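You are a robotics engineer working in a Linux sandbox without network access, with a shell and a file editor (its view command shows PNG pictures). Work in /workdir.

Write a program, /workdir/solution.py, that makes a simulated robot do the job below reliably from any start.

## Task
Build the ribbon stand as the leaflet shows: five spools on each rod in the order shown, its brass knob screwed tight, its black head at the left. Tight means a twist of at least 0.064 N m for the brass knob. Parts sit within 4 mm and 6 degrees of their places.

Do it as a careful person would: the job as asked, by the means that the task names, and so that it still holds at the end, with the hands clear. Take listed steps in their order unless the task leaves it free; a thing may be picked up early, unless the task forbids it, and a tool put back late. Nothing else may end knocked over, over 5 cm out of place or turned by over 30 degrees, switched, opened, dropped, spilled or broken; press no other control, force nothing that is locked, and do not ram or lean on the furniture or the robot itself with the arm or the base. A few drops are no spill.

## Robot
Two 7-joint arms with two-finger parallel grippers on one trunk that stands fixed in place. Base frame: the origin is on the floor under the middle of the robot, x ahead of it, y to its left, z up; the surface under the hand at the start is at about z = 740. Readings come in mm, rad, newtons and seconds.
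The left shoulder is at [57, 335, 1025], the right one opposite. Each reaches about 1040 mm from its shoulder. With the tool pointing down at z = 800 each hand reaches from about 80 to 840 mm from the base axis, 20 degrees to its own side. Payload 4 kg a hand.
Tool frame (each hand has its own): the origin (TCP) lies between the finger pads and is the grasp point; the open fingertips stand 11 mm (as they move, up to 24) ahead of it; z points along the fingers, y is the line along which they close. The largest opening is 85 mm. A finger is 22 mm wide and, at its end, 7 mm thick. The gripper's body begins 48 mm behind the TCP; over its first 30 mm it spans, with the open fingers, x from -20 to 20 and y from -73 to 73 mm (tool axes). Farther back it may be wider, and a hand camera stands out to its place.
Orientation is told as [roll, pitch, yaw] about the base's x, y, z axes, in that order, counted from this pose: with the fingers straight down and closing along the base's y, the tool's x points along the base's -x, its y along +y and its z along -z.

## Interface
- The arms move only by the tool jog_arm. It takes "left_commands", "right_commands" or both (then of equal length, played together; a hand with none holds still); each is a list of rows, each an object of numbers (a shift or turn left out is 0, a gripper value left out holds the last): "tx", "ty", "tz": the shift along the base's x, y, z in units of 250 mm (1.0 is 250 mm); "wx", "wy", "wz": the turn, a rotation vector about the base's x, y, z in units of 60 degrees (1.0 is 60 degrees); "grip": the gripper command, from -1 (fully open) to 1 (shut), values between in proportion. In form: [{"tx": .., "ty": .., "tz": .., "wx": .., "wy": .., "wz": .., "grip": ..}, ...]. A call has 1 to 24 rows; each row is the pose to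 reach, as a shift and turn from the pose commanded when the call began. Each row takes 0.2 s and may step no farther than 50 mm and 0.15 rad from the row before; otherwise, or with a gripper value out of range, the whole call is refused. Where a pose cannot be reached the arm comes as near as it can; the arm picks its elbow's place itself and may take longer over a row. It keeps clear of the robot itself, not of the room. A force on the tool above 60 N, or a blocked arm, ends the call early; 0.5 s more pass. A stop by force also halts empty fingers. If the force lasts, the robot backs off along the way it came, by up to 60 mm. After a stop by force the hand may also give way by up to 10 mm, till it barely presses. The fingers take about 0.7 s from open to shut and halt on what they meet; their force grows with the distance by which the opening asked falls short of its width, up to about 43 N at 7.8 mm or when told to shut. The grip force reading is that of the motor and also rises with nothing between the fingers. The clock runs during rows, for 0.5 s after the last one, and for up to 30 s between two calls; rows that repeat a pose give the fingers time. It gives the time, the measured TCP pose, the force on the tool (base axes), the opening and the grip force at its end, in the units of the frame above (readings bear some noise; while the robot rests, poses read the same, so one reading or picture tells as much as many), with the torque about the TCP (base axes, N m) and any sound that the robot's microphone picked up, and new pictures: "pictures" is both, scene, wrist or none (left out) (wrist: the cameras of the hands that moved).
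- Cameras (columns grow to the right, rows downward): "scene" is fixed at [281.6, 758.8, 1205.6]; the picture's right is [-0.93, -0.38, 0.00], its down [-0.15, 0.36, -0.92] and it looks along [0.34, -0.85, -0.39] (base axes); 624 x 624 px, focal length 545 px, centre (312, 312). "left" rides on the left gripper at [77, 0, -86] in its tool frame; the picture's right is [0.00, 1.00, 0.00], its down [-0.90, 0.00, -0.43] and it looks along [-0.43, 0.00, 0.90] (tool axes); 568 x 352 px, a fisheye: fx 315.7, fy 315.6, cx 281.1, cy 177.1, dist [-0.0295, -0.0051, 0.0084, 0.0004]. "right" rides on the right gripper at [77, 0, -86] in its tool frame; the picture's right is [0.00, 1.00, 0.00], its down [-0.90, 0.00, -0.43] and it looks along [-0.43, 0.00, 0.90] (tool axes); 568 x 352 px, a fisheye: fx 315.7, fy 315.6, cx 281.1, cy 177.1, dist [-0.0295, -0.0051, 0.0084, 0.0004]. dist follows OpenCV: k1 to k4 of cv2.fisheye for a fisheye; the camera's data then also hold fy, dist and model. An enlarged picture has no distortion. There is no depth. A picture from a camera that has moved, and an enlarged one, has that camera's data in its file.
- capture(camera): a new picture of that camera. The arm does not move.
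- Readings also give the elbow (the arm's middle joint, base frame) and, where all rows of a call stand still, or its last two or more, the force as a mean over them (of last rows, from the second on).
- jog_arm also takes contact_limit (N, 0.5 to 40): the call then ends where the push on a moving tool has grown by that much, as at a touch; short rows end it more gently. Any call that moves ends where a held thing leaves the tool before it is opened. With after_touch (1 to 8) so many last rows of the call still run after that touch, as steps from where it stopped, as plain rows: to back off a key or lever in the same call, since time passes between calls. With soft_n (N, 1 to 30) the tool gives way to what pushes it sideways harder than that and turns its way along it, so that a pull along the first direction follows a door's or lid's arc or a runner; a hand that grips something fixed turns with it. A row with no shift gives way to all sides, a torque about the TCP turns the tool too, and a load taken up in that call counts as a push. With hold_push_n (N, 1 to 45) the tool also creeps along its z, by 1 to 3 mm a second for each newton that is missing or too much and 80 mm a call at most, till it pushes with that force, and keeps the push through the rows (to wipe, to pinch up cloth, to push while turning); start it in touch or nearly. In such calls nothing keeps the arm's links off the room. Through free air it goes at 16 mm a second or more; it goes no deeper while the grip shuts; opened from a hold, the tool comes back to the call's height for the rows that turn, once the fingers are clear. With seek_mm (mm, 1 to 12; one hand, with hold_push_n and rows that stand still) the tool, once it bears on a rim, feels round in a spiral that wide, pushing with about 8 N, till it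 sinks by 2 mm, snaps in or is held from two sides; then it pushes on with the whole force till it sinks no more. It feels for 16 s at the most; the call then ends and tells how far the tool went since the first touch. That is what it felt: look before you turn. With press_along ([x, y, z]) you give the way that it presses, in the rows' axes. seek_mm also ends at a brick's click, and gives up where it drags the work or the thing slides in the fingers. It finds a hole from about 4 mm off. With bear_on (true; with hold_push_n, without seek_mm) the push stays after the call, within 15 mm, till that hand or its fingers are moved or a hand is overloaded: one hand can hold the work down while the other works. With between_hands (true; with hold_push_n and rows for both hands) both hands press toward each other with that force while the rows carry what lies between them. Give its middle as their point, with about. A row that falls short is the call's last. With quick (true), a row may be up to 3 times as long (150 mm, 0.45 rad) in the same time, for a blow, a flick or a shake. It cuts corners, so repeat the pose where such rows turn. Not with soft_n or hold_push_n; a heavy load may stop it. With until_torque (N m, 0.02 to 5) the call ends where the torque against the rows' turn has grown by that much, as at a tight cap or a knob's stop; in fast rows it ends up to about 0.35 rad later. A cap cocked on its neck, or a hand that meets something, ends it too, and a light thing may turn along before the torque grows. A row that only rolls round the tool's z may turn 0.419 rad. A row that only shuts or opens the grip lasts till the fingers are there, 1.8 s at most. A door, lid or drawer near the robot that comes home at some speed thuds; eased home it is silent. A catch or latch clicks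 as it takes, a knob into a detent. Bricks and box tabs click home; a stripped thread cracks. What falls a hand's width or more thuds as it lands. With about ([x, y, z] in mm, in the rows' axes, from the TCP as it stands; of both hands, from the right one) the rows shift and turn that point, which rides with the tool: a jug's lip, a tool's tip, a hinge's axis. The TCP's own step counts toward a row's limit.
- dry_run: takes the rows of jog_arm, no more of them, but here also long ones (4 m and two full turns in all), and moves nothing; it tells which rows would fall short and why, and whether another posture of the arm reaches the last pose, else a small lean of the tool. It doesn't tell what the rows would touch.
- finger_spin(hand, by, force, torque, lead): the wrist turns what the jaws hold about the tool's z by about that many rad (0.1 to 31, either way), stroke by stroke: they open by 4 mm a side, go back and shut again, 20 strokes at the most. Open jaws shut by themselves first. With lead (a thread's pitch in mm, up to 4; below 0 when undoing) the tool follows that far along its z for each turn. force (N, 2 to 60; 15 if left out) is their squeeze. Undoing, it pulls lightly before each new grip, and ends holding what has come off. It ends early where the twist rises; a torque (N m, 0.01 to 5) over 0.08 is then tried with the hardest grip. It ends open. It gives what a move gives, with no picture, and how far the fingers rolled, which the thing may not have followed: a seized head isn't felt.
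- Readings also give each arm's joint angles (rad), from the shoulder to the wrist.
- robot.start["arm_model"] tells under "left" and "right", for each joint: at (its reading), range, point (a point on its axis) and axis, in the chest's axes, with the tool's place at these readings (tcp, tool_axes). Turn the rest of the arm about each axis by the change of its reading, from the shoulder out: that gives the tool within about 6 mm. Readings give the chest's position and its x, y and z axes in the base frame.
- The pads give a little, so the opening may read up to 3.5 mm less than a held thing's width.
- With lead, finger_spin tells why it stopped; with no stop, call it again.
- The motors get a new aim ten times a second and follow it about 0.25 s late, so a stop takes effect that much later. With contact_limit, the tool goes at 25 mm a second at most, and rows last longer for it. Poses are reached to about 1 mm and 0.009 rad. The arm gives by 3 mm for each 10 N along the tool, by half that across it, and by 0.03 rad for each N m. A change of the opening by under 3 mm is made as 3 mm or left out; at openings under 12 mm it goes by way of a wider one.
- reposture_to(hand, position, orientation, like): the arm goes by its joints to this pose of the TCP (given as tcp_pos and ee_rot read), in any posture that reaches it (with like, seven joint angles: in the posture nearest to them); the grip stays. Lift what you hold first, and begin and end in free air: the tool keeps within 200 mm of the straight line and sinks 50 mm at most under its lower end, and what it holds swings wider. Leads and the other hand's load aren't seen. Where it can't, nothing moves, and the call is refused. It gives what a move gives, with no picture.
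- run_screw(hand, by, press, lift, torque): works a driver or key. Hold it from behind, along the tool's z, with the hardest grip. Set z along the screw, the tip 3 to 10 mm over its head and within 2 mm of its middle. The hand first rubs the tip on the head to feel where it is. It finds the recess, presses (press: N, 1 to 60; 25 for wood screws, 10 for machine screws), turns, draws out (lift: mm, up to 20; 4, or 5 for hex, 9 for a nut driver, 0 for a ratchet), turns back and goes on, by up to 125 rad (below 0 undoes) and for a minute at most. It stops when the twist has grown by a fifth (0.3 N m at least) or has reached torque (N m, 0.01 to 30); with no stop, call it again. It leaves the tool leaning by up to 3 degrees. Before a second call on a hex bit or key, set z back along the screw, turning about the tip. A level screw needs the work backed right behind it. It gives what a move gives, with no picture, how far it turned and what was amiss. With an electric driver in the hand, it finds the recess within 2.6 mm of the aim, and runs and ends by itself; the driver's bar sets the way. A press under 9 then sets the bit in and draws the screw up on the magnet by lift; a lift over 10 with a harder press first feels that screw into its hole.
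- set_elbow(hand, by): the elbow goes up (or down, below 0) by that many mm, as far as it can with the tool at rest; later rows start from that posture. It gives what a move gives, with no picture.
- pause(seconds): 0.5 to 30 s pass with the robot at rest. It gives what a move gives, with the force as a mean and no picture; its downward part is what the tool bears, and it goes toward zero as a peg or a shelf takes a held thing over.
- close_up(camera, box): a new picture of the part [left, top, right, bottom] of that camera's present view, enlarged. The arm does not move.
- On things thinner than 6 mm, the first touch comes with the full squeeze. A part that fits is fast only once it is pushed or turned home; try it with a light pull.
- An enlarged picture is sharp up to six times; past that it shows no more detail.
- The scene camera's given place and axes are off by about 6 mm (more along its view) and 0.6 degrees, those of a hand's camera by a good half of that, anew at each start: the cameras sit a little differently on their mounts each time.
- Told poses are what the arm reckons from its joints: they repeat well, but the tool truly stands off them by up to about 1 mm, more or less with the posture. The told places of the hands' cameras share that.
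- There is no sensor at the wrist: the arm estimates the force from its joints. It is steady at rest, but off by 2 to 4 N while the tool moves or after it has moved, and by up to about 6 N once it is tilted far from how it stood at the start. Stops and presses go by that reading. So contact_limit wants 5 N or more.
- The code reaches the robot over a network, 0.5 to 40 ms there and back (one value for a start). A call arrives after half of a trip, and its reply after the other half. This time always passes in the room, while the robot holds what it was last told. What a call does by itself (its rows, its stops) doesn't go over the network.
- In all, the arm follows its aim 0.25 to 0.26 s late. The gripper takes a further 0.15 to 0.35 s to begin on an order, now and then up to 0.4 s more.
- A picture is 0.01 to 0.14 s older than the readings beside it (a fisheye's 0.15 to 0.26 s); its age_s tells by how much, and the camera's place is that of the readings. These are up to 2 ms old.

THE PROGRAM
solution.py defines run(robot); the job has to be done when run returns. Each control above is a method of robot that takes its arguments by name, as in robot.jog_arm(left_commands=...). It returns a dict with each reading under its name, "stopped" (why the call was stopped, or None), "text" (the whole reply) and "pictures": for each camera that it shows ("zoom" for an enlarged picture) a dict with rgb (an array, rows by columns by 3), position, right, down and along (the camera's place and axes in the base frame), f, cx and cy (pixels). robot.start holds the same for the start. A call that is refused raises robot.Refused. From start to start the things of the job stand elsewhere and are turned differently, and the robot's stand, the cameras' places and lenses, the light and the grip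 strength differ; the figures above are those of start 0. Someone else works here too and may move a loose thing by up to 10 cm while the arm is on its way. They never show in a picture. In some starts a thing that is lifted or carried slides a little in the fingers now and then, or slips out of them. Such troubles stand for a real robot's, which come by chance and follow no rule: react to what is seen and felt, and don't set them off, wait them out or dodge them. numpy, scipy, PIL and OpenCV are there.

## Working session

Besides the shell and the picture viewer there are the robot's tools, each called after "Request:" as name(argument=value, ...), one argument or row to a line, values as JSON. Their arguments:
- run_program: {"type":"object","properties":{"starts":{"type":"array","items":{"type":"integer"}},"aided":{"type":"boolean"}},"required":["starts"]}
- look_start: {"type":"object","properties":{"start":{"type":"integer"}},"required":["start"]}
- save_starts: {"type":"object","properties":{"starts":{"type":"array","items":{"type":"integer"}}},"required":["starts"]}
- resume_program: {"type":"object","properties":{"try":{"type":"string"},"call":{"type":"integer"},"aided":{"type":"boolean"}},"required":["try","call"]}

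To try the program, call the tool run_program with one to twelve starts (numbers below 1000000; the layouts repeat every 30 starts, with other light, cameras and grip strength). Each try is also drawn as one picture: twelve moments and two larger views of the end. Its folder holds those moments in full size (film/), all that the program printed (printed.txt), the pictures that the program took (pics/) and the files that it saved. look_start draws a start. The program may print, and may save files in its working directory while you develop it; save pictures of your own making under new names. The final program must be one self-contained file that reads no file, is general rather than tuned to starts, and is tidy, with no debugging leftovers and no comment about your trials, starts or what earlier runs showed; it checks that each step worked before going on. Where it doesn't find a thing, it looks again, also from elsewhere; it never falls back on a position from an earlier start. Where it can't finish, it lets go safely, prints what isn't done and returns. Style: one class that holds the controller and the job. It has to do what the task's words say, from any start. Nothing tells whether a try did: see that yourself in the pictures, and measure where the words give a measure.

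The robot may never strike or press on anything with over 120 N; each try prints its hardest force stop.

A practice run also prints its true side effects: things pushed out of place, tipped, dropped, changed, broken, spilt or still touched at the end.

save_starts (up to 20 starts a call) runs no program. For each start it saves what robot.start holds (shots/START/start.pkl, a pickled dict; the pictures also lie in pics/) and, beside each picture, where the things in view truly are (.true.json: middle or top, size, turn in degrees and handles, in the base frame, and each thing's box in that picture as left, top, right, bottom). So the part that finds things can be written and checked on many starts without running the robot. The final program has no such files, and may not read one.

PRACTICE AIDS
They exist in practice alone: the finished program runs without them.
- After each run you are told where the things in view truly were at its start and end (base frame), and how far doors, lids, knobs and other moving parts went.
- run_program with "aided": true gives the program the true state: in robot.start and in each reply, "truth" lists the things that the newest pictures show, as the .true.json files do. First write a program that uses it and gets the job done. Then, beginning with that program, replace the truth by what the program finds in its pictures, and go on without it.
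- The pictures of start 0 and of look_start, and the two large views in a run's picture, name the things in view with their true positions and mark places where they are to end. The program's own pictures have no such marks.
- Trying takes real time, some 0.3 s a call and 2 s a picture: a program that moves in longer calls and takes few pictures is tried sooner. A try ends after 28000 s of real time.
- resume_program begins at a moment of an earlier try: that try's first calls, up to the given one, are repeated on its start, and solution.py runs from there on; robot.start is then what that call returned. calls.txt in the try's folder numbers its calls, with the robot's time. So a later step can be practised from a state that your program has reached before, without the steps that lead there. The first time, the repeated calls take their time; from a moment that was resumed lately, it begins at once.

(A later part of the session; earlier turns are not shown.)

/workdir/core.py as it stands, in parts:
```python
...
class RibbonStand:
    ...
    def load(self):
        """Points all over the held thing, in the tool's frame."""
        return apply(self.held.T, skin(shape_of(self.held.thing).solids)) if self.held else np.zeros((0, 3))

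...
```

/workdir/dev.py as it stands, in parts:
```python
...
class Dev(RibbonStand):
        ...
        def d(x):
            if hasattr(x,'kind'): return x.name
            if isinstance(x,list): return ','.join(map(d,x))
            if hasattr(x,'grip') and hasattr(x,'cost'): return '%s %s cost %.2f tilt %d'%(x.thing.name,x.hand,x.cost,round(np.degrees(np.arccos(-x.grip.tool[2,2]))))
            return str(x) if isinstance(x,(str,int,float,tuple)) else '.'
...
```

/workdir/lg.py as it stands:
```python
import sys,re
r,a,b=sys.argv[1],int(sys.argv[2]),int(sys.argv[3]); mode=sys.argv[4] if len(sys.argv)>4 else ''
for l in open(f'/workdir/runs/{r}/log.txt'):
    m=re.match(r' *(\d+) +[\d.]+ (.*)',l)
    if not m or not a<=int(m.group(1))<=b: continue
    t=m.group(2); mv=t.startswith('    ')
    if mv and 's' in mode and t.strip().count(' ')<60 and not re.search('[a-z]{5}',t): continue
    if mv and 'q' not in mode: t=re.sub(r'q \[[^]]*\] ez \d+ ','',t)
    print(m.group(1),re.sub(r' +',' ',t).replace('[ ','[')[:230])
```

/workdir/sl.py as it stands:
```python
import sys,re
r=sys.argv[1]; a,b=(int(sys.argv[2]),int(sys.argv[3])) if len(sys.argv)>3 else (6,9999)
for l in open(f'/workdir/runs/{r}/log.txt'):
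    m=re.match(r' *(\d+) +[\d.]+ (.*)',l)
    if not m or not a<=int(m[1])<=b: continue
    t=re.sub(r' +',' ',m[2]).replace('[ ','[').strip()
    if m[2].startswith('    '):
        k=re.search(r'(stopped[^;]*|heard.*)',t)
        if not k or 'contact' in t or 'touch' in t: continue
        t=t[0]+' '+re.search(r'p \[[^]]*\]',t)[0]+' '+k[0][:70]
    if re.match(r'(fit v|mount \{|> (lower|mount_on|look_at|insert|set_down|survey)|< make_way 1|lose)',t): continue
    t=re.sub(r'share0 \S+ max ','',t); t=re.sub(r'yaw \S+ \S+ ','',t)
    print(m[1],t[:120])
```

```bash
cd /workdir && sed -n 231,460p src/30_job.py; cat dev.py; cat e16.py cfg.py build.py
```

```text
        aim = outlook if any_hold() else any_hold
        others = sorted(self.standing(), key=lambda other: apart(other.T, things[0].T))
        return any(self.supposing(other, raised(other.T, -TABLE), aim) and self.shift(other, aim) for other in others)

    def arrange(self, things, outlook):
        """The plan that the outlook gives for the first of these things, once way has been made for it."""
        for _ in range(5):
            plan = outlook()
            if plan:
                return plan
            if not self.make_way(things, outlook):
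                break
        self.lose(things[0])
        raise self.Setback(f"there is no way to handle the {things[0].name} where it is")

    def fetch(self, things, whole, seat, rise):
        """Takes one of these things so that it can go to its seat on the whole. Returns the seat as it is turned."""
        if self.held:
            thing = self.held.thing
            goal = self.easiest(self.hand, self.held.grip, whole.T @ seat @ TURNS[thing.kind], rise, self.solids(thing))[1]
            hopeful = self.held.grip.mounts and self.held.misses < (6 if thing.kind == "panel" else 2)
            if thing.name == things[0].name and goal is not None and hopeful:
                return inverse(whole.T) @ goal
            self.put_back()
        plan = self.arrange([*things, whole], lambda: self.plan(things, whole.T @ seat, rise))
        self.take(plan)
        return inverse(whole.T) @ plan.goal

    def hover(self, whole, seat, rise, aside=0):
        """Holds the part over its seat, or so far short of it, finds both in the picture and tells how far it slid."""
        view, slid = self.present(raised(whole.T @ seat, rise) @ pose((-aside, 0, 0)))
        self.confirm(whole, view)
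        self.held.goal = whole.T @ seat
        if np.isnan(slid) and self.held.thing.kind != "panel":
            self.held.misses += 1
            raise self.Setback(f"the {self.held.thing.name} doesn't sit in the fingers as it should")
        return slid

    def assemble(self, name, whole, seat, bring):
        """Brings a thing of this name to its seat on the whole, unless one sits there, and counts it as a part.

        Of two alike, one that has strayed goes first, as it may lie in the other's way.
        """
        def seated():
            return [thing for thing in self.standing() if thing.name == name
                    and apart(thing.T @ TURNS[thing.kind], whole.T @ seat).min() < 10
                    and abs(thing.T[:3, 2] @ (whole.T @ seat)[:3, 2]) > 0.95]

        self.known(whole.name)
        if not seated():
            things = self.known(name)
            bring([thing for thing in things if thing.guesses] or things, whole, seat)
        if not seated():
            raise self.Setback(f"the {name} doesn't sit on the {whole.name}")
        thing = seated()[0]
        self.things = [other for other in self.things if other is not thing]
        thing.T = seat
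        whole.parts.append(thing)

    # ---- The steps

    def square_up(self, seat):
        """Stands the held panel on the base, beside its slots, and takes a new grip with the fingers round it."""
        beside = self.base.T @ pose(seat[:3, 3] * 0.7 + 16 * UP)
        self.lower(raised(beside, -10), 30)
        self.set_opening(14)
        self.glide(beside @ self.held.grip.tool, 5)
        self.set_opening(0)
        self.held.T = inverse(self.tool(self.hand)) @ beside
        self.glide(raised(self.tool(self.hand), 29), 10)

    def bring_panel(self, panels, base, seat):
        self.fetch(panels, base, seat, 45)
        if not self.hover(base, seat, 45) < 2.5 or self.held.misses % 2:
            self.square_up(seat)
            self.hover(base, seat, 45)
        self.insert(base.T @ seat)
        self.let_go(base.T @ seat)

    def bring_spool(self, spools, rod, seat):
        rise = 162 - seat[2, 3]
        above = self.fetch(spools, rod, raised(seat, 2), rise)
        self.hover(rod, above, rise, 75)
        if not self.settle(rod.T @ above, rise - 6, 6):
            self.withdraw(rise + 4, f"the {spools[0].name} spool doesn't go down the rod")
        self.let_go(rod.T @ seat)

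    def bring_knob(self, knobs, rod, seat):
        pressed = self.fetch(knobs, rod, raised(seat, -2), 25)
        pressed = pressed @ yawed(0, 0, 0, self.twist_at(self.hand, rod.T @ pressed @ inverse(self.held.T)) + 0.45 * STROKE)
        self.hover(rod, pressed, 25, 40)
        self.lower(rod.T @ pressed, 14, 5)
        self.wind(8)
        self.let_go(rod.T @ seat)

    def bring_rod(self, rods, base, seat):
        seat = self.fetch(rods, base, seat, 55)
        self.hover(base, seat, 55)
        if not self.settle(raised(base.T @ seat, -1), 45, 5):
            self.withdraw(55, "the rod doesn't go into its notches")
        self.let_go(base.T @ seat)

    def choose_rod(self, name, notch, colours):
        """Names the rod that is easier to load and to take up afterwards, and moves it if it has to be."""
        self.put_back()
        rods, knobs, first, (base,) = map(self.known, ("rod", "knob", colours[0], "base"))

        def outlook(rod):
            plans = [self.plan(first, rod.T @ pose(30 * UP), 132)]
            rod.parts = [part("spool", colour, pose((28 + 22 * k) * UP)) for k, colour in enumerate(colours)]
            plans += [self.plan(knobs, rod.T @ pose(146 * UP), 25),
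                      self.plan([rod], base.T @ notch, 55, GRASPS["loaded rod"])]
            rod.parts = []
            return SimpleNamespace(cost=sum(plan.cost for plan in plans)) if all(plans) else None

        rod = min(rods, key=lambda rod: getattr(outlook(rod), "cost", np.inf))
        if not outlook(rod):
            self.shift(rod, lambda: outlook(rod))
        rod.name = name

    def mount_on(self, whole, name, seat, bring):
        self.assemble(name, self.known(whole)[0], seat, bring)

    def roll(self, tool, twist, **options):
        """Rolls the hand about the axis of this tool pose, up to this twist."""
        now = self.twist(self.hand)
        twists = np.r_[now, np.linspace(now, twist, min(int(abs(twist - now) / 0.25) + 2, 21))]
        self.follow({self.hand: [self.rolled(tool, value) for value in twists]}, **options)

    def wind(self, push):
        """Turns the gripped knob as far as the wrist goes, pressing the rod on the table. Returns the push felt."""
        self.roll(self.tool(self.hand), STROKE / 2, hold_push_n=push)
        felt = self.reading[self.hand + "_ft_force"][2]
        self.glide(raised(self.tool(self.hand), 0.55 * push))
        return felt

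    def stroke(self, rod, grip):
        """Takes a new grip on the knob, wherever the rod has crept, and screws it on. Returns the push felt."""
        self.roll(rod.T @ grip.tool, -STROKE / 2, look=True)
        self.confirm(rod, self.view(self.hand))
        self.glide(self.rolled(rod.T @ grip.tool, -STROKE / 2))
        self.squeeze(rod, grip)
        push = self.wind(15)
        self.set_opening(grip.opening)
        knob = rod.parts[-1]
        knob.T = pose(max(SEATED, knob.T[2, 3] - SINK) * UP)
        return push

    def knob_height(self, rod, grip):
        """Backs off the knob and measures from two sides how high it sits, or NaN if that isn't seen."""
        views = [self.back_off(grip)]
        self.confirm(rod, views[0])
        self.roll(self.tool(self.hand), 0, look=True)
        T, share = self.fit(views + [self.view(self.hand)], SHAPES["knob"], rod.T @ pose((SEATED + 1) * UP),
                            (1.5, 1.5, 5, 0, 0, 0))
        return T[2, 3] - TABLE if share > 0.5 else np.nan

    def tighten(self, name):
        """Screws the knob down and two strokes on. The table holds the pressed rod till the knob is tight."""
        self.put_back()
        rod, = self.known(name)
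        knob, grip = rod.parts[-1], GRASPS["screwing"]
        hold = self.arrange([rod], lambda: min(self.holds(rod, 1, [grip] * (not has_yaw(rod, rod.T))), default=None,
                                               key=lambda hold: hold.cost + 0.3 * (hold.hand != self.hand)))
        self.use(hold.hand)
        for leeway in (1.5, 2, 3):
            rod.T = pose((rod.T - hold.start)[:3, 3]) @ hold.start
            self.grip(rod, grip)
            pushes = [self.stroke(rod, grip) for _ in range(round((knob.T[2, 3] - SEATED) / SINK) + 2)]
            height = self.knob_height(rod, grip)
            if min(pushes) > 6 and max(pushes[-2:]) > 12 and height < SEATED + leeway:
                return
            knob.T = pose(np.clip(np.nan_to_num(height), SEATED, STARTED) * UP)
        raise self.Setback("the knob doesn't screw down")

    def steps(self):
        """The leaflet's steps, each as what it does, a method and its arguments."""
        for side, x in (("left", -67), ("right", 67)):
            yield f"setting the {side} panel", self.mount_on, "base", "panel", pose((x, 0, 0)), self.bring_panel
        for rod, (y, z), colours in ROWS:
            notch = pose((-85.2, y, z), (0, np.pi / 2, 0))
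            yield f"choosing the {rod}", self.choose_rod, rod, notch, colours
            for k, colour in enumerate(colours):
                yield f"threading the {colour} spool", self.mount_on, rod, colour, pose((28 + 22 * k) * UP), self.bring_spool
            yield f"starting the knob on the {rod}", self.mount_on, rod, "knob", pose(STARTED * UP), self.bring_knob
            yield f"tightening the knob on the {rod}", self.tighten, rod
            yield f"laying the {rod} into its notches", self.mount_on, "base", rod, notch, self.bring_rod

    def attempt(self, step, *arguments):
        for _ in range(10):
            try:
                self.search()
                return step(*arguments)
            except self.Setback as setback:
                reason = setback
        raise reason

    def build(self):
        left = list(self.steps())
        try:
            self.look_round()
            while left:
                self.attempt(*left[0][1:])
                del left[0]
        except self.Setback as setback:
            print(f"Stopped, as {setback}. Not done: {', '.join(step[0] for step in left)}.")
        for clear_up in (self.put_back, self.release, self.park):
            try:
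                clear_up()
            except self.Setback as setback:
                print(f"While clearing up, {setback}.")

    def release(self):
        """Lowers whatever is still held till it rests on something, and lets go of it."""
        if self.held:
            tool = self.tool(self.hand)
            self.glide(raised(tool, TABLE + 20 - tool[2, 3]), 10, contact_limit=6)
            self.back_off(self.held.grip)


def run(robot):
    RibbonStand(robot).build()
import pickle as _pk, time as _tm, traceback as _tb, json as _js
CAP=2400
class Dev(RibbonStand):
    def __init__(s,robot):
        s.L=open('log.txt','w',buffering=1); s.nv=0; s.calls=0; s.quiet=False; s.t0=_tm.time(); s.depth=0; s.truth=None; s.said=0
        RibbonStand.__init__(s,robot)
    def log(s,*a): print('%4d %6.1f'%(s.calls,s.reading['clock']),*a,file=s.L)
    def obey(s,control,**kw):
        if s.reading['clock']>CAP: raise TimeoutError('cap')
        before={h:s.tool(h) for h in SIDE}
        def wrapped(**k):
            r=control(**k); s.calls+=1; s.reading=r
            for h in SIDE:
                rows=k.get(h+'_commands')
                if rows or k.get('hand')==h:
                    e=''
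                    if rows:
                        q=rows[-1]; G=pose(before[h][:3,3]+250*np.array([q.get(c,0) for c in('tx','ty','tz')]),np.radians(60)*np.array([q.get(c,0) for c in('wx','wy','wz')]))@pose(-before[h][:3,3])@before[h]
                        e='n%d err %s %s'%(len(rows),np.round((s.tool(h)-G)[:3,3],1),np.round(1e3*turn_between(G,s.tool(h))).astype(int))
                    s.log('   ',h[0],e,'p',np.round(r[h+'_tcp_pos']).astype(int),'q',np.round(r[h+'_joint angles'],1),'ez',round(r[h+'_elbow'][2]),'F',r[h+'_ft_force'],'Tz',r[h+'_wrist_torque'][2],'w',r[h+'_width'],
                      ' | '.join(l for l in r['text'].split('\n') if l.strip() and 'joints allow' not in l and not l.startswith(('left_','right_','chest','clock','picture','pics')))[:260])
            if r.get('truth'): s.truth=r['truth']
            return r
        RibbonStand.obey(s,wrapped,**kw)
    def view(s,hand):
        v=RibbonStand.view(s,hand); v.n=s.nv; s.nv+=1; v.truth=s.reading.get('truth')
        p=dict(s.reading['pictures'][hand]); p['rgb']=cv2.imencode('.png',p['rgb'])[1]
        _pk.dump(dict(pic=p,hand=hand,tool=v.tool,w=s.opening(hand),mount=s.mount,mat=s.mat,things=s.things,held=s.held,fixtures=s.fixtures,truth=v.truth,call=s.calls),open('v%03d.pkl'%v.n,'wb'))
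        return v
    def fit(s,views,form,T,slack,others=(),frame=None):
        R,sh=RibbonStand.fit(s,views,form,T,slack,others,frame)
        if not s.quiet:
            s.log('  fit v%d'%views[0].n,'edges',len(form.edges),'share',round(sh,2),'d',np.round((R-T)[:3,3],1),np.round(1e3*turn_between(T,R)).astype(int),'z',round(R[2,3]-TABLE,1))
        return R,sh
    def against_truth(s,thing,view):
        if not view.truth or thing.T is None: return ''
        c=apply(thing.T,dict(base=(0,0,-9),panel=(0,0,53.5),rod=(0,0,76),spool=(0,0,11),knob=(0,0,14))[thing.kind])
        key=dict(base='stand base',panel='panel',rod='rod',knob='knob').get(thing.kind,thing.name+' ribbon')
        ts=[t for t in view.truth if key in t['name']]
        if ts:
            t=min(ts,key=lambda t:length(c-t['centre'])); return 'TRUTH %s yaw %.1f %s tilt %.1f %s'%(np.round(c-t['centre'],1),np.degrees(heading(thing.T[:3,0])),t['yaw'],np.degrees(np.arccos(np.clip(thing.T[2,2],-1,1))),t.get('tilt'))
        return ''
    def spied(s,name,*a):
        old,s.quiet=s.quiet,True; s.shares=shares=[]; fit=s.fit
        def spy(*a,**k):
            r=fit(*a,**k); shares.append(np.nan_to_num(r[1])); return r
        s.fit=spy
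        try: return getattr(RibbonStand,name)(s,*a)
        finally: s.quiet=old; del s.fit
    def confirm(s,thing,view):
        T0=thing.T
        try: s.spied('confirm',thing,view)
        finally: s.log('  confirm v%d'%view.n,thing.name,'+%d'%len(thing.parts),'share0 %.2f max %.2f'%(s.shares[0],max(s.shares)),'' if thing.T is None else np.round((thing.T-T0)[:3,3],1),s.against_truth(thing,view))
    def refit(s,view):
        T0=s.held.T; r=s.spied('refit',view); d=s.held.T@inverse(T0)
        s.log('  refit v%d'%view.n,s.held.thing.name,round(r,1),'share0 %.2f max %.2f'%(s.shares[0],max(s.shares)),np.round(d[:3,3],1),np.round(1e3*turn_between(pose(),d)).astype(int),s.against_truth(s.held.thing,view)); return r
    def lose(s,thing,*g):
        s.log('  lose',thing.name,np.round(thing.T[:3,3])); RibbonStand.lose(s,thing,*g)
def _quiet(name):
    def f(s,*a,**k):
        old,s.quiet=s.quiet,True; known=[t for t in s.things if t.T is not None]
        try: return getattr(RibbonStand,name)(s,*a,**k)
        finally:
            s.quiet=old
            if name=='detect': s.log('detect',[(t.name,None if t.T is None else np.round(t.T[:3,3]).astype(int).tolist(),None if t.T is None else round(float(t.T[2,2]),1)) for t in s.things if not any(t is k for k in known)])
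            elif name=='calibrate': s.log('mount',{h:(np.round(M[:3,3],1),np.round(1e3*Rotation.from_matrix(M[:3,:3]).as_rotvec(),1)) for h,M in s.mount.items()})
    setattr(Dev,name,f)
for _n in('calibrate','detect','review'): _quiet(_n)
def _traced(name):
    def f(s,*a,**k):
        def d(x):
            if hasattr(x,'kind'): return x.name
            if isinstance(x,list): return ','.join(map(d,x))
            if hasattr(x,'grip') and hasattr(x,'cost'): return '%s %s cost %.2f tilt %d'%(x.thing.name,x.hand,x.cost,round(np.degrees(np.arccos(-x.grip.tool[2,2]))))
            return str(x) if isinstance(x,(str,int,float,tuple)) else '.'
        s.log('>',name,*map(d,a))
        try: r=getattr(RibbonStand,name)(s,*a,**k)
        except RibbonStand.Setback as e:
            if not hasattr(e,'told'): e.told=1; s.log('SETBACK',e); s.said+=1; s.said<6 and print(s.calls,e)
            raise
        if isinstance(r,(float,bool,np.bool_)): s.log('<',name,round(float(r),1))
        return r
    if hasattr(RibbonStand,name): setattr(Dev,name,f)
for _n in 'mount_on tighten take lower start_afresh make_way set_down square_up insert choose_rod wind knob_height look_at survey release stand_up'.split(): _traced(_n)
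def run(robot):
    s=Dev(robot)
    try: s.build()
    except Exception as e:
        s.log(_tb.format_exc()); print('EXC',repr(e))
    s.log('END real',round(_tm.time()-s.t0)); print('calls',s.calls,'clock',s.reading['clock'])
# practice harness: the fingers let go on purpose soon after a lift
class Sab(Dev):
    def __init__(s,robot):
        Dev.__init__(s,robot); t=robot.start['truth']; s.rng=np.random.default_rng([SEED,int(abs(t[0]['centre'][1]*7+t[1]['centre'][0]))]); s.fuse=None; s.left=dict(DROPS); s.once=set()
    def squeeze(s,thing,grip):
        Dev.squeeze(s,thing,grip); k=sort_of(thing); s.fuse=None
        if grip is not GRASPS['screwing'] and id(thing) not in s.once and s.left.get(k,0)>0:
            s.once.add(id(thing))
            if k!='spool' or s.rng.random()<PSPOOL: s.left[k]-=1; s.fuse=int(s.rng.integers(*FUSE))
    def follow(s,ways,opening=None,look=False,**o):
        if s.held and s.fuse is not None and s.hand in ways:
            way=ways[s.hand]
            if s.fuse<len(way) or look:
                k=min(s.fuse,len(way)-1); rows=s.rows(s.tool(s.hand),way[:k+3],None); s.fuse=None
                for r in rows[k:]: r['grip']=1-2*(s.held.grip.width+10)/85
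                rows+=rows[-1:]*4; s.log('DROP',s.held.thing.name,k)
                s.obey(s.robot.jog_arm,**{s.hand+'_commands':rows}); s.set_opening(0); way=straight(s.tool(s.hand),way[min(k+3,len(way)-1)])+way[k+4:]; ways={s.hand:way}
            else: s.fuse-=len(way)
        return Dev.follow(s,ways,opening,look,**o)
    def steps(s): return list(Dev.steps(s))[:STEPS]
def run(robot):
    s=Sab(robot); s.said=3
    try: s.build()
    except Exception as e:
        s.log(_tb.format_exc()); print('EXC',repr(e))
    s.log('END real',round(_tm.time()-s.t0)); print('calls',s.calls)
SEED=3; DROPS={"spool":3,"knob":1,"loaded rod":1}; STEPS=11; FUSE=(1,16); PSPOOL=0.7; CAP=1700
import glob,sys
src=''.join(open(f).read() for f in sorted(glob.glob('/workdir/src/*.py')))
open('/workdir/core.py','w').write(src)
if len(sys.argv)>1:
    open('/workdir/solution.py','w').write(src+''.join('\n\n'+open(f).read() for f in sys.argv[1:] if f!='final'))
```

```bash
cd /workdir && ls runs | tail -10; ls runs/033_start67 | head -20; cat pv.py; grep -n "" runs/033_start67/log.txt | awk -F: '$1>0' | grep -n "DROP\|SETBACK" | head -30
```

```text
032_start46
032_start48
033_start30
033_start35
033_start36
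033_start39
033_start43
033_start49
033_start62
033_start67
calls.txt
film
film.png
log.txt
pics
printed.txt
solution.py
v000.pkl
v001.pkl
v002.pkl
v003.pkl
v004.pkl
v005.pkl
v006.pkl
v007.pkl
v008.pkl
v009.pkl
v010.pkl
v011.pkl
v012.pkl
import sys,pickle,cv2,numpy as np
ims=[]
for a in sys.argv[1:]:
    r,ns=a.split(':')
    for n in ns.split(','):
        d=pickle.load(open('runs/%s/v%03d.pkl'%(r,int(n)),'rb')); im=cv2.imdecode(d['pic']['rgb'],1)[...,::-1].copy()
        cv2.putText(im,'%s v%s c%d'%(r,n,d['call']),(4,16),0,.5,(0,0,255),1); ims.append(im)
if len(ims)%2: ims.append(ims[0]*0)
cv2.imwrite('v/a.png',np.vstack([np.hstack(ims[k:k+2]) for k in range(0,len(ims),2)]))
78:78:  38   88.1 SETBACK the red isn't where it was
97:97:  51  121.8 DROP red 3
101:101:  53  126.0 SETBACK the red slipped out of the fingers
156:156:  87  226.4 DROP orange 2
160:160:  89  230.3 SETBACK the orange slipped out of the fingers
202:202: 117  296.5 DROP yellow 11
206:206: 119  301.8 SETBACK the yellow slipped out of the fingers
293:293: 176  437.0 DROP knob 11
297:297: 178  442.1 SETBACK the knob slipped out of the fingers
324:324: 191  477.1 SETBACK there is no way to handle the knob where it is
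509:509: 303  834.5 DROP front rod 1
515:515: 307  840.4 SETBACK the front rod slipped out of the fingers
546:546: 324  891.6 SETBACK the front rod is nowhere to be seen
594:594: 355  974.3 SETBACK the front rod isn't where it was
631:631: 376 1046.2 SETBACK the front rod is nowhere to be seen
665:665: 396 1104.8 SETBACK the front rod is nowhere to be seen
699:699: 416 1165.4 SETBACK the front rod is nowhere to be seen
733:733: 436 1224.8 SETBACK the front rod is nowhere to be seen
767:767: 456 1284.4 SETBACK the front rod is nowhere to be seen
801:801: 476 1344.3 SETBACK the front rod is nowhere to be seen
837:837: 496 1423.0 SETBACK the front rod is nowhere to be seen
```

```bash
cd /workdir && python3 lg.py 033_start67 330 358 | cut -c1-260
```

```text
330  r n12 err [-0.7 -0.2 -0.1] [-1 1 0] p [548 -190 1020] F [0.5, 0.9, -1.1] Tz 0.05 w 84.7 
331  r n12 err [-0.2 0.6 0. ] [-4 0 -4] p [450 -569 1020] F [-0.2, 0.1, -1.1] Tz 0.13 w 84.7 
331 > survey 220
332  l n15 err [0.2 -0.1 0. ] [-2 0 2] p [560 220 1040] F [-0.1, 1.1, 2.1] Tz 0.22 w 84.7 
332  r n15 err [0.5 -0.1 0.2] [4 3 1] p [560 -220 1040] F [-0.7, -1.7, -0.8] Tz 0.19 w 84.7 
333  l n7 err [-0.1 0.3 0. ] [4 1 -4] p [650 220 1040] F [0.7, 1.9, 0.6] Tz 0.17 w 84.7 
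333  r n7 err [-0.2 0.3 0.2] [0 -2 4] p [650 -220 1040] F [-0.1, 0.1, -1.0] Tz 0.12 w 84.7 
334  l n7 err [-0.1 0.5 -0.1] [1 -5 2] p [500 220 1040] F [-1.8, 0.9, 0.9] Tz 0.01 w 84.7 
334  r n7 err [0. -0.1 -0.4] [-3 3 -1] p [500 -220 1040] F [-1.4, -0.2, -1.8] Tz 0.24 w 84.7 
335  l n12 err [-0.6 -0.4 0. ] [-2 6 -1] p [449 570 1020] F [-0.5, -0.6, 2.2] Tz 0.23 w 84.7 
335 detect [('front rod', [574, 478, 765], 0.0)]
335 > mount_on base front rod . .
335 > take front rod left cost 0.45 tilt 80
336  r p [500 -220 1040] F [-1.3, -0.4, -1.3] Tz 0.15 w 84.7 right hand out of reach, approached as far as the arm can: row 1
337  r n12 err [-0.2 0.4 0.1] [4 0 0] p [450 -570 1020] F [-1.0, -0.9, -1.1] Tz 0.08 w 84.7 
338  l p [450 570 1020] F [0.1, 1.3, 2.3] Tz 0.09 w 84.7 left hand out of reach, approached as far as the arm can: row 1
339  l n12 err [0.7 -0.2 0.1] [5 -6 4] p [467 541 1020] F [0.6, -0.1, 2.8] Tz 0.2 w 71.4 
340  l n12 err [-0.1 0.1 0.1] [-5 -4 -5] p [480 513 1020] F [1.2, 0.9, 2.6] Tz 0.03 w 71.4 
341  l p [480 513 1020] F [-1.3, -0.7, 2.6] Tz 0.1 w 71.4 left hand out of reach, approached as far as the arm can: row 1
342  l n11 err [0. -0.6 -0.4] [0 0 1] p [481 511 825] F [-0.7, 0.2, 1.0] Tz 0.11 w 71.4 
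342  confirm v131 front rod +6 share0 0.25 max 0.47 [-0.3 3.4 0. ] TRUTH [17.1 -5. 1. ] yaw -118.7 70.0 tilt 88.2 90
343  l n6 err [-0.3 0.3 -0.3] [-2 -2 1] p [488 510 771] F [0.7, 0.7, 2.5] Tz 0.12 w 71.4 
344  l n1 err [0. 0. 0.] [1 2 0] p [488 510 771] F [-0.3, 0.7, 2.1] Tz 0.11 w 53.6 
345  l n4 err [-0.2 0. 0.5] [2 -1 -1] p [488 510 817] F [-0.3, -1.0, 0.7] Tz -0.18 w 53.6 
346  l n12 err [-0.3 -0.3 0.3] [-1 -2 -4] p [421 375 942] F [1.0, 1.0, -0.7] Tz 0.02 w 53.6 
347  l n12 err [0.5 0.7 -0.1] [2 -6 4] p [404 244 942] F [-0.6, 1.3, -0.5] Tz -0.23 w 53.6 
348  l n12 err [0.2 -1.3 -1.4] [2 0 -1] p [418 99 940] F [-1.4, -1.1, -1.2] Tz 0.1 w 53.6 
349  l p [418 99 941] F [1.1, -0.7, -2.0] Tz 0.15 w 53.6 left hand out of reach, approached as far as the arm can: row 1
350  l n11 err [-0.4 0.7 -0.1] [3 0 -2] p [446 21 867] F [-0.7, 0.1, -0.7] Tz 0.13 w 53.6 
350  refit v132 front rod 2.4 share0 0.38 max 0.48 [1.5 -0. 1.8] [0 0 -2] TRUTH [1.9 17.3 0.4] yaw 81.7 131.0 tilt 90.2 92
350  confirm v132 base +2 share0 0.67 max 0.67 [0.6 -0.7 0. ] TRUTH [0.3 0.7 0. ] yaw -93.0 -93.0 tilt 0.0 0
350 > lower . 45
351  l n1 err [0.1 -0.4 0.1] [3 0 -4] p [447 20 868] F [-1.0, -0.7, -0.6] Tz 0.03 w 53.6 
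352  l n1 err [-0.1 0.3 -0.1] [-4 5 6] p [447 21 858] F [0.7, -2.0, -1.2] Tz 0.3 w 53.6 
353  l n10 err [0.1 -0.9 0.2] [1 -7 -3] p [447 20 814] F [0.1, 0.5, 0.6] Tz 0.22 w 53.6 
353 < lower 0.3
354  l n1 err [0.1 0. 0. ] [0 0 0] p [447 20 814] F [0.3, 0.6, 1.1] Tz 0.23 w 72.6 
355  l n5 err [-0.6 0.3 -0. ] [0 0 0] p [446 11 868] F [0.1, 0.0, 0.5] Tz 0.04 w 72.6 
355  lose front rod [452. 110. 809.]
355  confirm v133 front rod +6 share0 0.38 max 0.39 
355 SETBACK the front rod isn't where it was
355 > look_at .
356  l n12 err [0.6 0.4 0.1] [-6 1 5] p [446 41 970] F [-0.1, -0.1, 1.1] Tz 0.02 w 85.1 
357  l n12 err [-0.4 -0.2 -0.1] [-1 3 -1] p [447 78 970] F [-0.8, 0.0, 0.4] Tz -0.17 w 85.1 
358  l n7 err [0.1 0.4 0. ] [2 0 -2] p [448 91 970] F [-0.5, 0.2, 1.1] Tz 0.03 w 85.1 
```

```bash
cd /workdir && python3 pv.py 033_start67:131,132,133,134 && cat t32.py
```

```text
from t26 import *
ims=[]
for a in sys.argv[1:]:
    run,n,name=a.split(':'); ns=[int(x) for x in n.split(',')]
    o,V,th,tr=load(run,ns,name); S=[]; sg=o.sighting; th.guesses=[pose()]
    def spy(*a,**k):
        r=sg(*a,**k)
        if r[1]>0: S.append((r[1],r[0],o.has_room(th,r[0])))
        return r
    o.sighting=spy; o.detect(V); S.sort(key=lambda s:-s[0])
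    for c,T,h in S[:6]: print(run,round(c,2),np.round(middle(th,T)),h,[len(o.visible_edges(v,shape_of(th),T,())) for v in V])
    ims.append(np.hstack([draw(o,v,[(shape_of(th),s[1]) for s in S[:3]],scale=1) for v in (V*2)[:3]]))
cv2.imwrite('v/a.png',np.vstack(ims))
```

View /workdir/v/a.png

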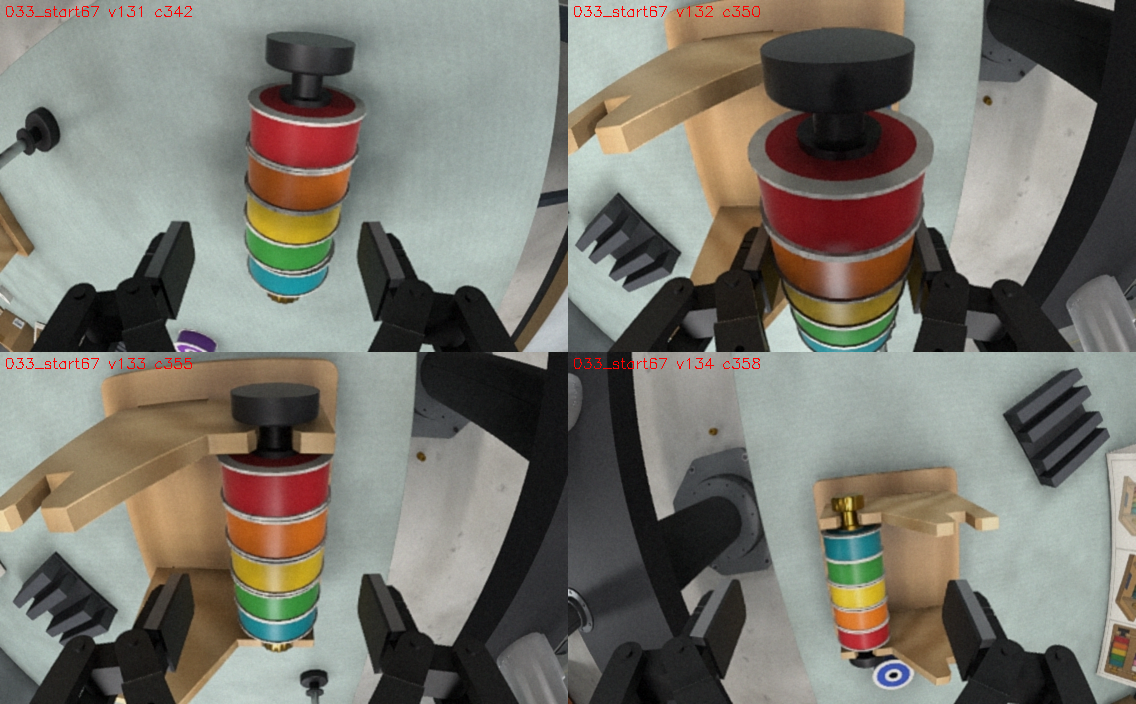

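```bash
cd /workdir && python3 lg.py 033_start49 246 262 | cut -c1-220; ls runs/033_start49/v0[78]*.pkl | tail -30 | xargs -n1 basename | tr '\n' ' '; python3 pv.py 033_start49:72,73,74,75; cat t26.py
```

```text
246  l p [587 28 875] F [3.3, -0.2, 0.7] Tz 0.51 w 72.0 left hand out of reach, approached as far as the arm can: row 1
247  l n4 err [0.2 -0.3 -0.3] [0 1 -3] p [587 27 848] F [5.5, 0.9, 1.9] Tz 0.82 w 72.0 
247  confirm v72 front rod +6 share0 0.83 max 0.83 [-1. 0.7 0. ] TRUTH [-1.3 -0.4 0. ] yaw 50.0 137.0 tilt 0.0 0
248  l n6 err [-0.3 1. -0.5] [1 1 7] p [619 68 830] F [2.7, -1.4, 1.7] Tz 0.62 w 72.0 
249  l n1 err [0.5 -0.9 0.7] [-2 0 -2] p [619 68 830] F [3.7, -0.6, 2.3] Tz 0.61 w 53.6 
250  l n4 err [-0.2 0.5 -0.1] [0 0 0] p [619 68 875] F [3.9, 1.0, 0.2] Tz 0.46 w 53.6 
250 DROP front rod 0
251  l n7 err [0. -0.5 -0.3] [3 -3 3] p [619 66 892] F [3.9, 0.2, 2.2] Tz 0.62 w 63.3 
252  l n1 err [1.1 -0.4 3.8] [-10 -10 -6] p [620 66 895] F [6.2, -1.8, 4.6] Tz 0.71 w 40.9 
252  lose front rod [607. 75. 740.]
252 SETBACK the front rod slipped out of the fingers
252 > look_at .
253  l n12 err [-1.4 0.1 -3.5] [8 2 -9] p [573 105 966] F [3.4, 0.5, 1.7] Tz 0.29 w 85.1 heard: thud
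254  l n8 err [0.5 0.4 0.1] [5 -2 1] p [590 85 970] F [2.1, 0.1, 0.3] Tz -0.02 w 85.1 
255  l p [590 85 969] F [2.8, 0.8, -0.9] Tz 0.01 w 85.1 left hand out of reach, approached as far as the arm can: row 1
256  l n12 err [-0. -0. 0.8] [-4 -2 -5] p [507 -9 971] F [2.5, 1.2, 1.6] Tz 0.39 w 85.1 
257  l n3 err [-0.1 -0.3 -0.3] [2 3 4] p [507 -9 970] F [3.1, 0.7, 1.5] Tz 0.51 w 85.1 
258  l n12 err [-0.6 0.1 -0.3] [-1 0 -2] p [518 136 968] F [1.2, 0.7, -0.8] Tz 0.21 w 85.1 
259  l n12 err [1.5 0.5 0.3] [-3 -4 2] p [578 194 970] F [1.2, 0.5, 2.1] Tz -0.05 w 85.1 
260  l p [577 193 970] F [2.8, 2.5, 0.9] Tz 0.05 w 85.1 left hand out of reach, approached as far as the arm can: row 1
261  l n5 err [-0.1 -0. -0.7] [2 -3 1] p [607 204 969] F [2.0, 0.7, 0.6] Tz -0.1 w 85.1 
261 detect [('front rod', [620, 67, 766], 0.0)]
261 > mount_on base front rod . .
261 > make_way front rod,base .
261 < make_way 0.0
261  lose front rod [620. 67. 766.]
261 SETBACK there is no way to handle the front rod where it is
261 > look_at .
262  l n14 err [0.3 -0.2 0.1] [-4 2 -4] p [604 77 970] F [1.0, 1.1, 0.8] Tz 0.18 w 85.1 
v070.pkl v071.pkl v072.pkl v073.pkl v074.pkl v075.pkl v076.pkl v077.pkl v078.pkl v079.pkl v080.pkl v081.pkl v082.pkl v083.pkl v084.pkl v085.pkl v086.pkl v087.pkl v088.pkl v089.pkl from off import *
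import sys,re,glob
def cases(kinds,runs='028'):
    for f in sorted(glob.glob(f'runs/{runs}*/log.txt')):
        for l in open(f):
            m=re.search(r'DROP (\w+) .*-> (\[.*\]) tilt (\S+) views (\[.*\])',l)
            if m and (m[1] in kinds or 'spool' in kinds and m[1] in RIBBONS and (m[3] not in('0','180') or eval(m[2])[2]>755)): yield f.split('/')[1],eval(m[4]),m[1]
def cases2(kinds,runs):
    for f in sorted(glob.glob(f'runs/{runs}*/log.txt')):
        L=open(f).read().split('\n'); run=f.split('/')[1]; calls=None
        for k,l in enumerate(L):
            m=re.match(r' *(\d+) .* SETBACK the (.*) slipped',l)
            if m and (m[2].split()[-1] in kinds or 'spool' in kinds and m[2] in RIBBONS):
                c1=[int(x.split()[0]) for x in L[k:] if ' detect ' in x][:1]
                calls=calls or [pickle.load(open(p,'rb'))['call'] for p in sorted(glob.glob(f'runs/{run}/v*.pkl'))]
                ns=[n for n,c in enumerate(calls) if c1 and int(m[1])<c<=c1[0]]
                if ns: yield run,ns,m[2]
def load(run,ns,name):
    o=Off(); V=[vload(run,n,o)[1] for n in ns]; d=vload(run,ns[-1],o)[2]
    th=[t for t in o.things if t.name==name and t.T is None and t.guesses][-1]; o.things=[t for t in o.things if t.kind!='groove' and (t.T is not None or t is th)]
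    key=dict(panel='panel',knob='knob').get(th.kind,th.name+' ribbon' if th.kind=='spool' else 'rod')
    tr={tuple(np.int_(t['centre']).tolist()):t.get('tilt') for n in ns for t in vload(run,n)[2]['truth'] or [] if key in t['name']}
    return o,V,th,tr
if __name__=='__main__':
  for run,ns,name in cases(sys.argv[1].split(',')):
    o,V,th,tr=load(run,ns,name); form=shape_of(th); t0=time.time(); print(run,ns[0],name,tr)
    mid=dict(spool=11,knob=14,panel=53.5,rod=76)[th.kind]*UP
    for k,lie in enumerate(fallen_lies(th)):
        res=[]
        for T in o.candidates(V,lie,BENCH,3):
            U,sh=o.fit(V,form,T,(6,6,5,.15,.15,0.15))
            res.append('%.2f%s t%d %s'%(sh,np.round(apply(U,mid)).astype(int),np.degrees(np.arccos(U[2,2])),o.ribbon(V,U) if th.kind=='spool' else ''))
        print('   ',k,' '.join(res))
    print('   t',round(time.time()-t0))
```

View /workdir/v/a.png

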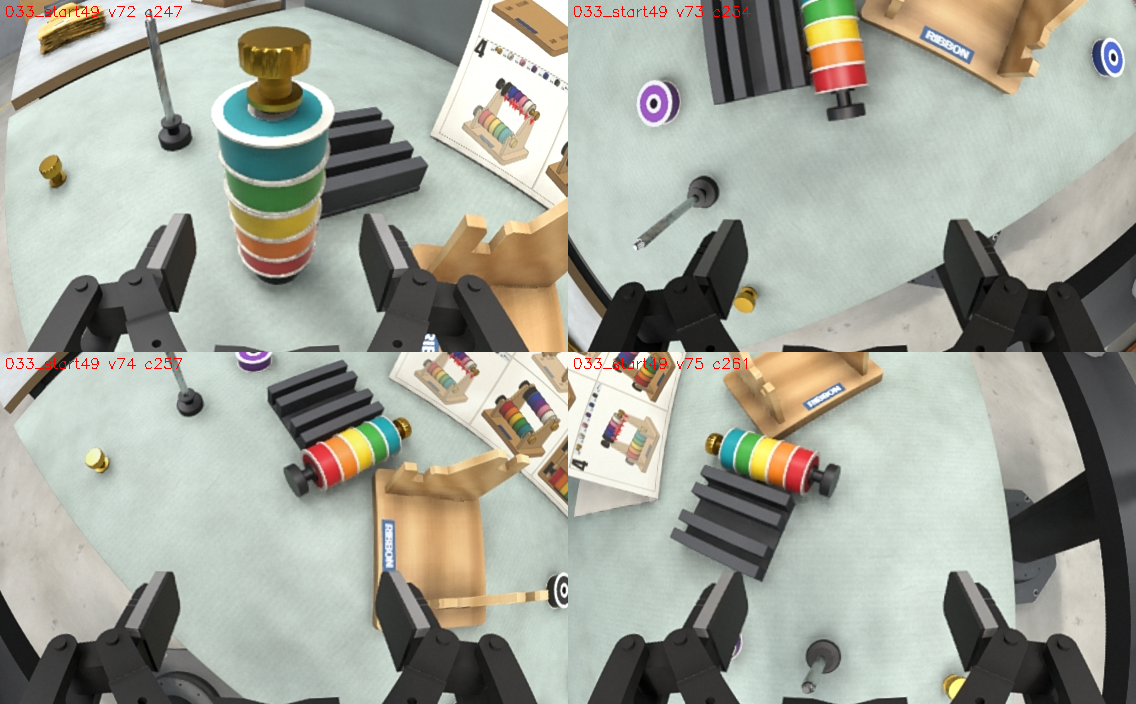

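```bash
cd /workdir && python3 sl.py 033_start43 | grep -v "confirm\|wind\|refit" | cut -c1-150 | tail -70; python3 ev.py 033_start35 033_start43
```

```text
77 > take yellow right cost 1.66 tilt 42
90 < lower 0.7
92 > take green right cost 1.37 tilt 42
106 < lower 0.5
108 > take teal right cost 1.60 tilt 42
116 DROP teal 0
118 SETBACK the teal slipped out of the fingers
125 detect [('teal', [482, -496, 740], 1.0)]
125 > take teal right cost 1.59 tilt 42
144 < lower -0.0
146 > take knob left cost 0.81 tilt 0
153 DROP knob 11
154 l p [553 170 962] heard: thud
155 SETBACK the knob slipped out of the fingers
161 detect [('knob', [486, 238, 768], -1.0)]
161 detect [('knob', [448, 217, 754], 0.0), ('blue', None, None)]
167 detect [('blue', [524, -250, 740], 1.0)]
167 > make_way knob,knob,front rod .
167 > take knob left cost 1.28 tilt 125
178 < lower 1.7
180 > make_way knob,knob,front rod .
180 > take knob left cost 1.29 tilt 55
194 < lower -0.3
196 > take knob left cost 0.67 tilt 0
209 < lower 3.2
213 > tighten front rod
266 > knob_height front rod .
269 < knob_height 143.7
269 > take front rod left cost 0.78 tilt 80
276 DROP front rod 6
277 l p [499 40 942] heard: thud, thud
278 SETBACK the front rod slipped out of the fingers
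287 detect [('front rod', None, None)]
287 detect [('front rod', None, None), ('blue', None, None)]
293 detect [('front rod', None, None), ('blue', [524, -250, 740], 1.0)]
298 detect [('front rod', None, None)]
298 SETBACK the front rod is nowhere to be seen
305 detect [('front rod', None, None)]
305 detect [('front rod', None, None), ('blue', None, None)]
311 detect [('front rod', None, None), ('blue', [524, -250, 740], 1.0)]
316 detect [('front rod', None, None)]
316 SETBACK the front rod is nowhere to be seen
323 detect [('front rod', None, None)]
323 detect [('front rod', None, None), ('blue', None, None)]
329 detect [('front rod', None, None), ('blue', [524, -250, 740], 1.0)]
334 detect [('front rod', None, None)]
334 SETBACK the front rod is nowhere to be seen
341 detect [('front rod', None, None)]
341 detect [('front rod', None, None), ('blue', None, None)]
347 detect [('front rod', None, None), ('blue', [524, -250, 740], 1.0)]
353 detect [('front rod', None, None)]
353 SETBACK the front rod is nowhere to be seen
360 detect [('front rod', None, None)]
360 detect [('front rod', None, None), ('blue', None, None)]
366 detect [('front rod', None, None), ('blue', [524, -250, 740], 1.0)]
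371 detect [('front rod', None, None)]
371 SETBACK the front rod is nowhere to be seen
378 detect [('front rod', None, None)]
378 detect [('front rod', None, None), ('blue', None, None)]
384 detect [('front rod', None, None), ('blue', [524, -250, 740], 1.0)]
389 detect [('front rod', None, None)]
389 SETBACK the front rod is nowhere to be seen
396 detect [('front rod', None, None)]
396 detect [('front rod', None, None), ('blue', None, None)]
402 detect [('front rod', None, None), ('blue', [524, -250, 740], 1.0)]
407 detect [('front rod', [488, 34, 766], 0.0)]
407 > take front rod left cost 0.32 tilt 80
417 < lower 0.8
419 > release
422 END real 2524/workdir/ev.py:25: RuntimeWarning: Mean of empty slice
  E=np.array(E); print(np.nanmean(E,0),np.nanstd(E,0),np.nanstd(E[:,1]-E[:,2]),np.nanstd(E[:,0]+E[:,1]-E[:,2]),np.sort(M)[-8:])
numpy/lib/_nanfunctions_impl.py:2015: RuntimeWarning: Degrees of freedom <= 0 for slice.
  var = nanvar(a, axis=axis, dtype=dtype, out=out, ddof=ddof,
Traceback (most recent call last):
  File "/workdir/ev.py", line 25, in <module>
    E=np.array(E); print(np.nanmean(E,0),np.nanstd(E,0),np.nanstd(E[:,1]-E[:,2]),np.nanstd(E[:,0]+E[:,1]-E[:,2]),np.sort(M)[-8:])
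                                                                  ~^^^^^
IndexError: too many indices for array: array is 1-dimensional, but 2 were indexed
```

```bash
cd /workdir && python3 sl.py 033_start35 | tail -22 | cut -c1-150; cat ev.py; cat off.py
```

```text
330 refit v93 front rod 1.6 0.83 [-1.6 0.4 0.2] [0 2 11] TRUTH [-0.7 -1. -1. ] tilt 0.7 0
333 < lower -0.2
335 confirm v94 front rod +6 0.76 [2.2 -1. 0. ] TRUTH [-0.8 -1. 0. ] tilt 0.0 0
337 confirm v95 front rod +6 0.69 [0.5 1. 0. ] TRUTH [-0.3 -0. 0. ] tilt 0.0 0
339 confirm v96 front rod +6 0.71 [0.1 0.1 0. ] TRUTH [-0.2 0.1 0. ] tilt 0.0 0
341 > wind 15
343 < wind 15.2
345 confirm v97 front rod +6 0.82 [0.8 0.8 0. ] TRUTH [0.5 -0.1 0. ] tilt 0.0 0
347 > wind 15
349 < wind 14.9
350 > knob_height front rod .
352 confirm v98 front rod +6 0.67 [0.6 -0.3 0. ] TRUTH [0.1 -0.4 0. ] tilt 0.0 0
353 < knob_height 143.3
353 > take front rod left cost 1.50 tilt 80
356 confirm v100 front rod +6 0.82 [0.1 0.8 0. ] TRUTH [0.2 0.3 0. ] tilt 0.0 0
362 refit v101 front rod 4.6 0.84 [-4.5 -0. 1.2] [0 0 -7] TRUTH [-0. -0.6 0.8] tilt 90.2 90
363 refit v102 front rod 0.3 0.92 [0.3 -0. -0. ] [0 1 -1] TRUTH [0.2 -0.1 0.5] tilt 89.7 89
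363 confirm v102 base +2 0.77 [-1.3 0.1 0. ] TRUTH [-0.6 -0.1 0. ] tilt 0.0 0
366 < lower 0.6
368 confirm v103 front rod +6 0.72 [0.3 -0.8 0. ] TRUTH [0. 0.1 0.5] tilt 90.0 90
368 > release
370 END real 1913
"""ev.py RUN...: end state of each try from the truth in its last views (aided runs), in the base's frame."""
import sys,glob,pickle,re,numpy as np
from core import *
np.set_printoptions(precision=1,suppress=True,linewidth=200)
E=[];M=[]
for r in sys.argv[1:]:
  for d in sorted(glob.glob('runs/%s_*'%r)):
    log=open(d+'/log.txt').read().split('\n'); out=d[5:]
    for (rod,(y,z),cols) in ROWS:
        L=[k for k,l in enumerate(log) if re.search(r'confirm v\d+ %s \+6.*tilt (8|9)\d'%rod,l)]
        if not L: continue
        n=int(re.search(r'v(\d+)',log[L[-1]]).group(1)); tr=pickle.load(open(d+'/v%03d.pkl'%n,'rb'))['truth']
        b=[t for t in tr if 'base' in t['name']][0]; B=yawed(*b['centre'][:2],758,np.radians(b['yaw'])); I=inverse(B)
        def dev(key,p):
            c=[apply(I,t['centre'])-p for t in tr if key in t['name']]
            return min(c,key=length) if c else np.full(3,np.nan)
        e=dev('rod',(-9.5,y,z-0.5)); sp=np.array([dev(c+' rib',(22.5*(k-2),y,z-0.5)) for k,c in enumerate(cols)])
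        g=lambda l:np.array(re.search(r'TRUTH \[(.*?)\]',l).group(1).split(),float)
        rf=[l for l in log[:L[-1]] if 'refit' in l and rod in l][-1]; cf=[l for l in log[:L[-1]] if 'confirm' in l and ' base ' in l][-1]
        try: a,c,f=(g(l)@B[:3,0] for l in (rf,cf,log[L[-1]]))
        except Exception: a=c=f=np.nan
        E.append((e[0],a,c,f)); M.append(np.nanmax(length(sp)))
        out+=' | e %4.1f sp %s max %.1f est rod %4.1f base %4.1f after %4.1f'%(e[0],sp[:,0],M[-1],a,c,f)
    print(out)
E=np.array(E); print(np.nanmean(E,0),np.nanstd(E,0),np.nanstd(E[:,1]-E[:,2]),np.nanstd(E[:,0]+E[:,1]-E[:,2]),np.sort(M)[-8:])
import pickle, numpy as np, cv2, subprocess, time
subprocess.run(['python3','/workdir/build.py'])
from core import *
from truth import layout
from mont import mont
np.set_printoptions(precision=2,suppress=True,linewidth=200)
class Off(RibbonStand):
    def __init__(s):
        s._T=pose(); RibbonStand.__init__(s,SimpleNamespace(start={'chest position':[0,0,1025],'chest axes':np.eye(3)}))
    def tool(s,h): return s._T
    def opening(s,h): return s._w
    def mk(s,h,pic,tool,w=85):
        T=pose(tool[0]); T[:3,:3]=tool[1]; s._T=T; s._w=w; s.reading={'pictures':{h:pic}}
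        return s.view(h)
    def load(s,f,h):
        p=pickle.load(open(f,'rb')); return s.mk(h,p,p['tool'],p['width'])
def survey(n):
    o=Off(); d=pickle.load(open(f'runs/017_start{n}/survey.pkl','rb'))
    return o,[o.mk(*v) for v in d['V']]
def draw(o,view,items,scale=2,crop=None,blind=False):
    im=np.clip(view.rgb*170,0,255).astype(np.uint8)[...,::-1].copy()
    im=cv2.resize(im,None,fx=scale,fy=scale,interpolation=cv2.INTER_CUBIC)
    if blind:
        for c in cv2.findContours(view.blind,cv2.RETR_LIST,cv2.CHAIN_APPROX_NONE)[0]: cv2.polylines(im,[((c+.5)*scale).astype(np.int32)],True,(0,255,255),1)
    U=[]
    for form,T,*kw in items:
        m=o.visible_edges(view,SHAPES[form] if isinstance(form,str) else form,T,kw[0] if kw else ())
        for u in o.project(view,apply(T,m[:,0])):
            U.append((u+.5)*scale); cv2.circle(im,tuple(np.rint(((u+.5)*scale-.5)*16).astype(int)),16,(0,0,255),-1,cv2.LINE_AA,4)
    if crop and U:
        U=np.array(U); a=np.maximum(U.min(0)-crop,0).astype(int); b=(U.max(0)+crop).astype(int); im=im[a[1]:b[1],a[0]:b[0]]
    return im
def truthT(t):
    x,y,z=t['centre']; n=t['name']; a=np.radians(t['yaw'])
    if 'base' in n: return 'base',yawed(x,y,758,a)
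    if 'panel' in n: return 'panel',yawed(x,y,762,a)
    return ('spool' if 'ribbon' in n else 'rod' if 'rod' in n else 'knob'),yawed(x,y,740,0)
def vload(run,n,o=None):
    """a Dev view -> (Off, view, record)"""
    d=pickle.load(open(f'runs/{run}/v{n:03d}.pkl','rb')); o=o or Off()
    p=dict(d['pic']); p['rgb']=cv2.imdecode(p['rgb'],1)
    o.mount=d['mount']; o.mat=dict(d['mat']); o.things=d['things']; o.held=d['held']; o.fixtures=d.get('fixtures',[]); o.hand=d['hand']; o._T=d['tool']; o._w=d['w']; o.reading={'pictures':{d['hand']:p}}
    return o,o.view(d['hand']),d
def fload(run,n,edges): return pickle.load(open(f'runs/{run}/f{n:03d}_{edges}.pkl','rb'))
def rv(T): return Rotation.from_matrix(T[:3,:3]).as_rotvec()
```

```bash
cd /workdir && python3 - <<'E'
import pickle,glob
for r,a,b in (('033_start43',276,299),('033_start67',305,336)):
    print(r,[(n,d['call']) for n,d in enumerate(pickle.load(open(p,'rb')) for p in sorted(glob.glob(f'runs/{r}/v*.pkl'))) if a<=d['call']<=b])
E
```

```text
033_start43 [(76, 281), (77, 283), (78, 287), (79, 290), (80, 290), (81, 291), (82, 291), (83, 292), (84, 292), (85, 295), (86, 295), (87, 296), (88, 296), (89, 297), (90, 297)]
033_start67 [(107, 311), (108, 312), (109, 313), (110, 316), (111, 316), (112, 317), (113, 317), (114, 318), (115, 318), (116, 321), (117, 321), (118, 322), (119, 322), (120, 323), (121, 323), (122, 327), (123, 328), (124, 329), (125, 332), (126, 332), (127, 333), (128, 333), (129, 334), (130, 334)]
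```

```bash
cd /workdir && python3 t32.py "033_start43:76,77,78:front rod" "033_start67:107,108,109:front rod" "033_start67:110,112,114:front rod" "033_start49:73,74,75:front rod"
```

```text
033_start67 0.64 [493. 510. 767.] True [137, 134, 143]
033_start49 0.81 [701.  38. 766.] True [64, 111, 120]
```

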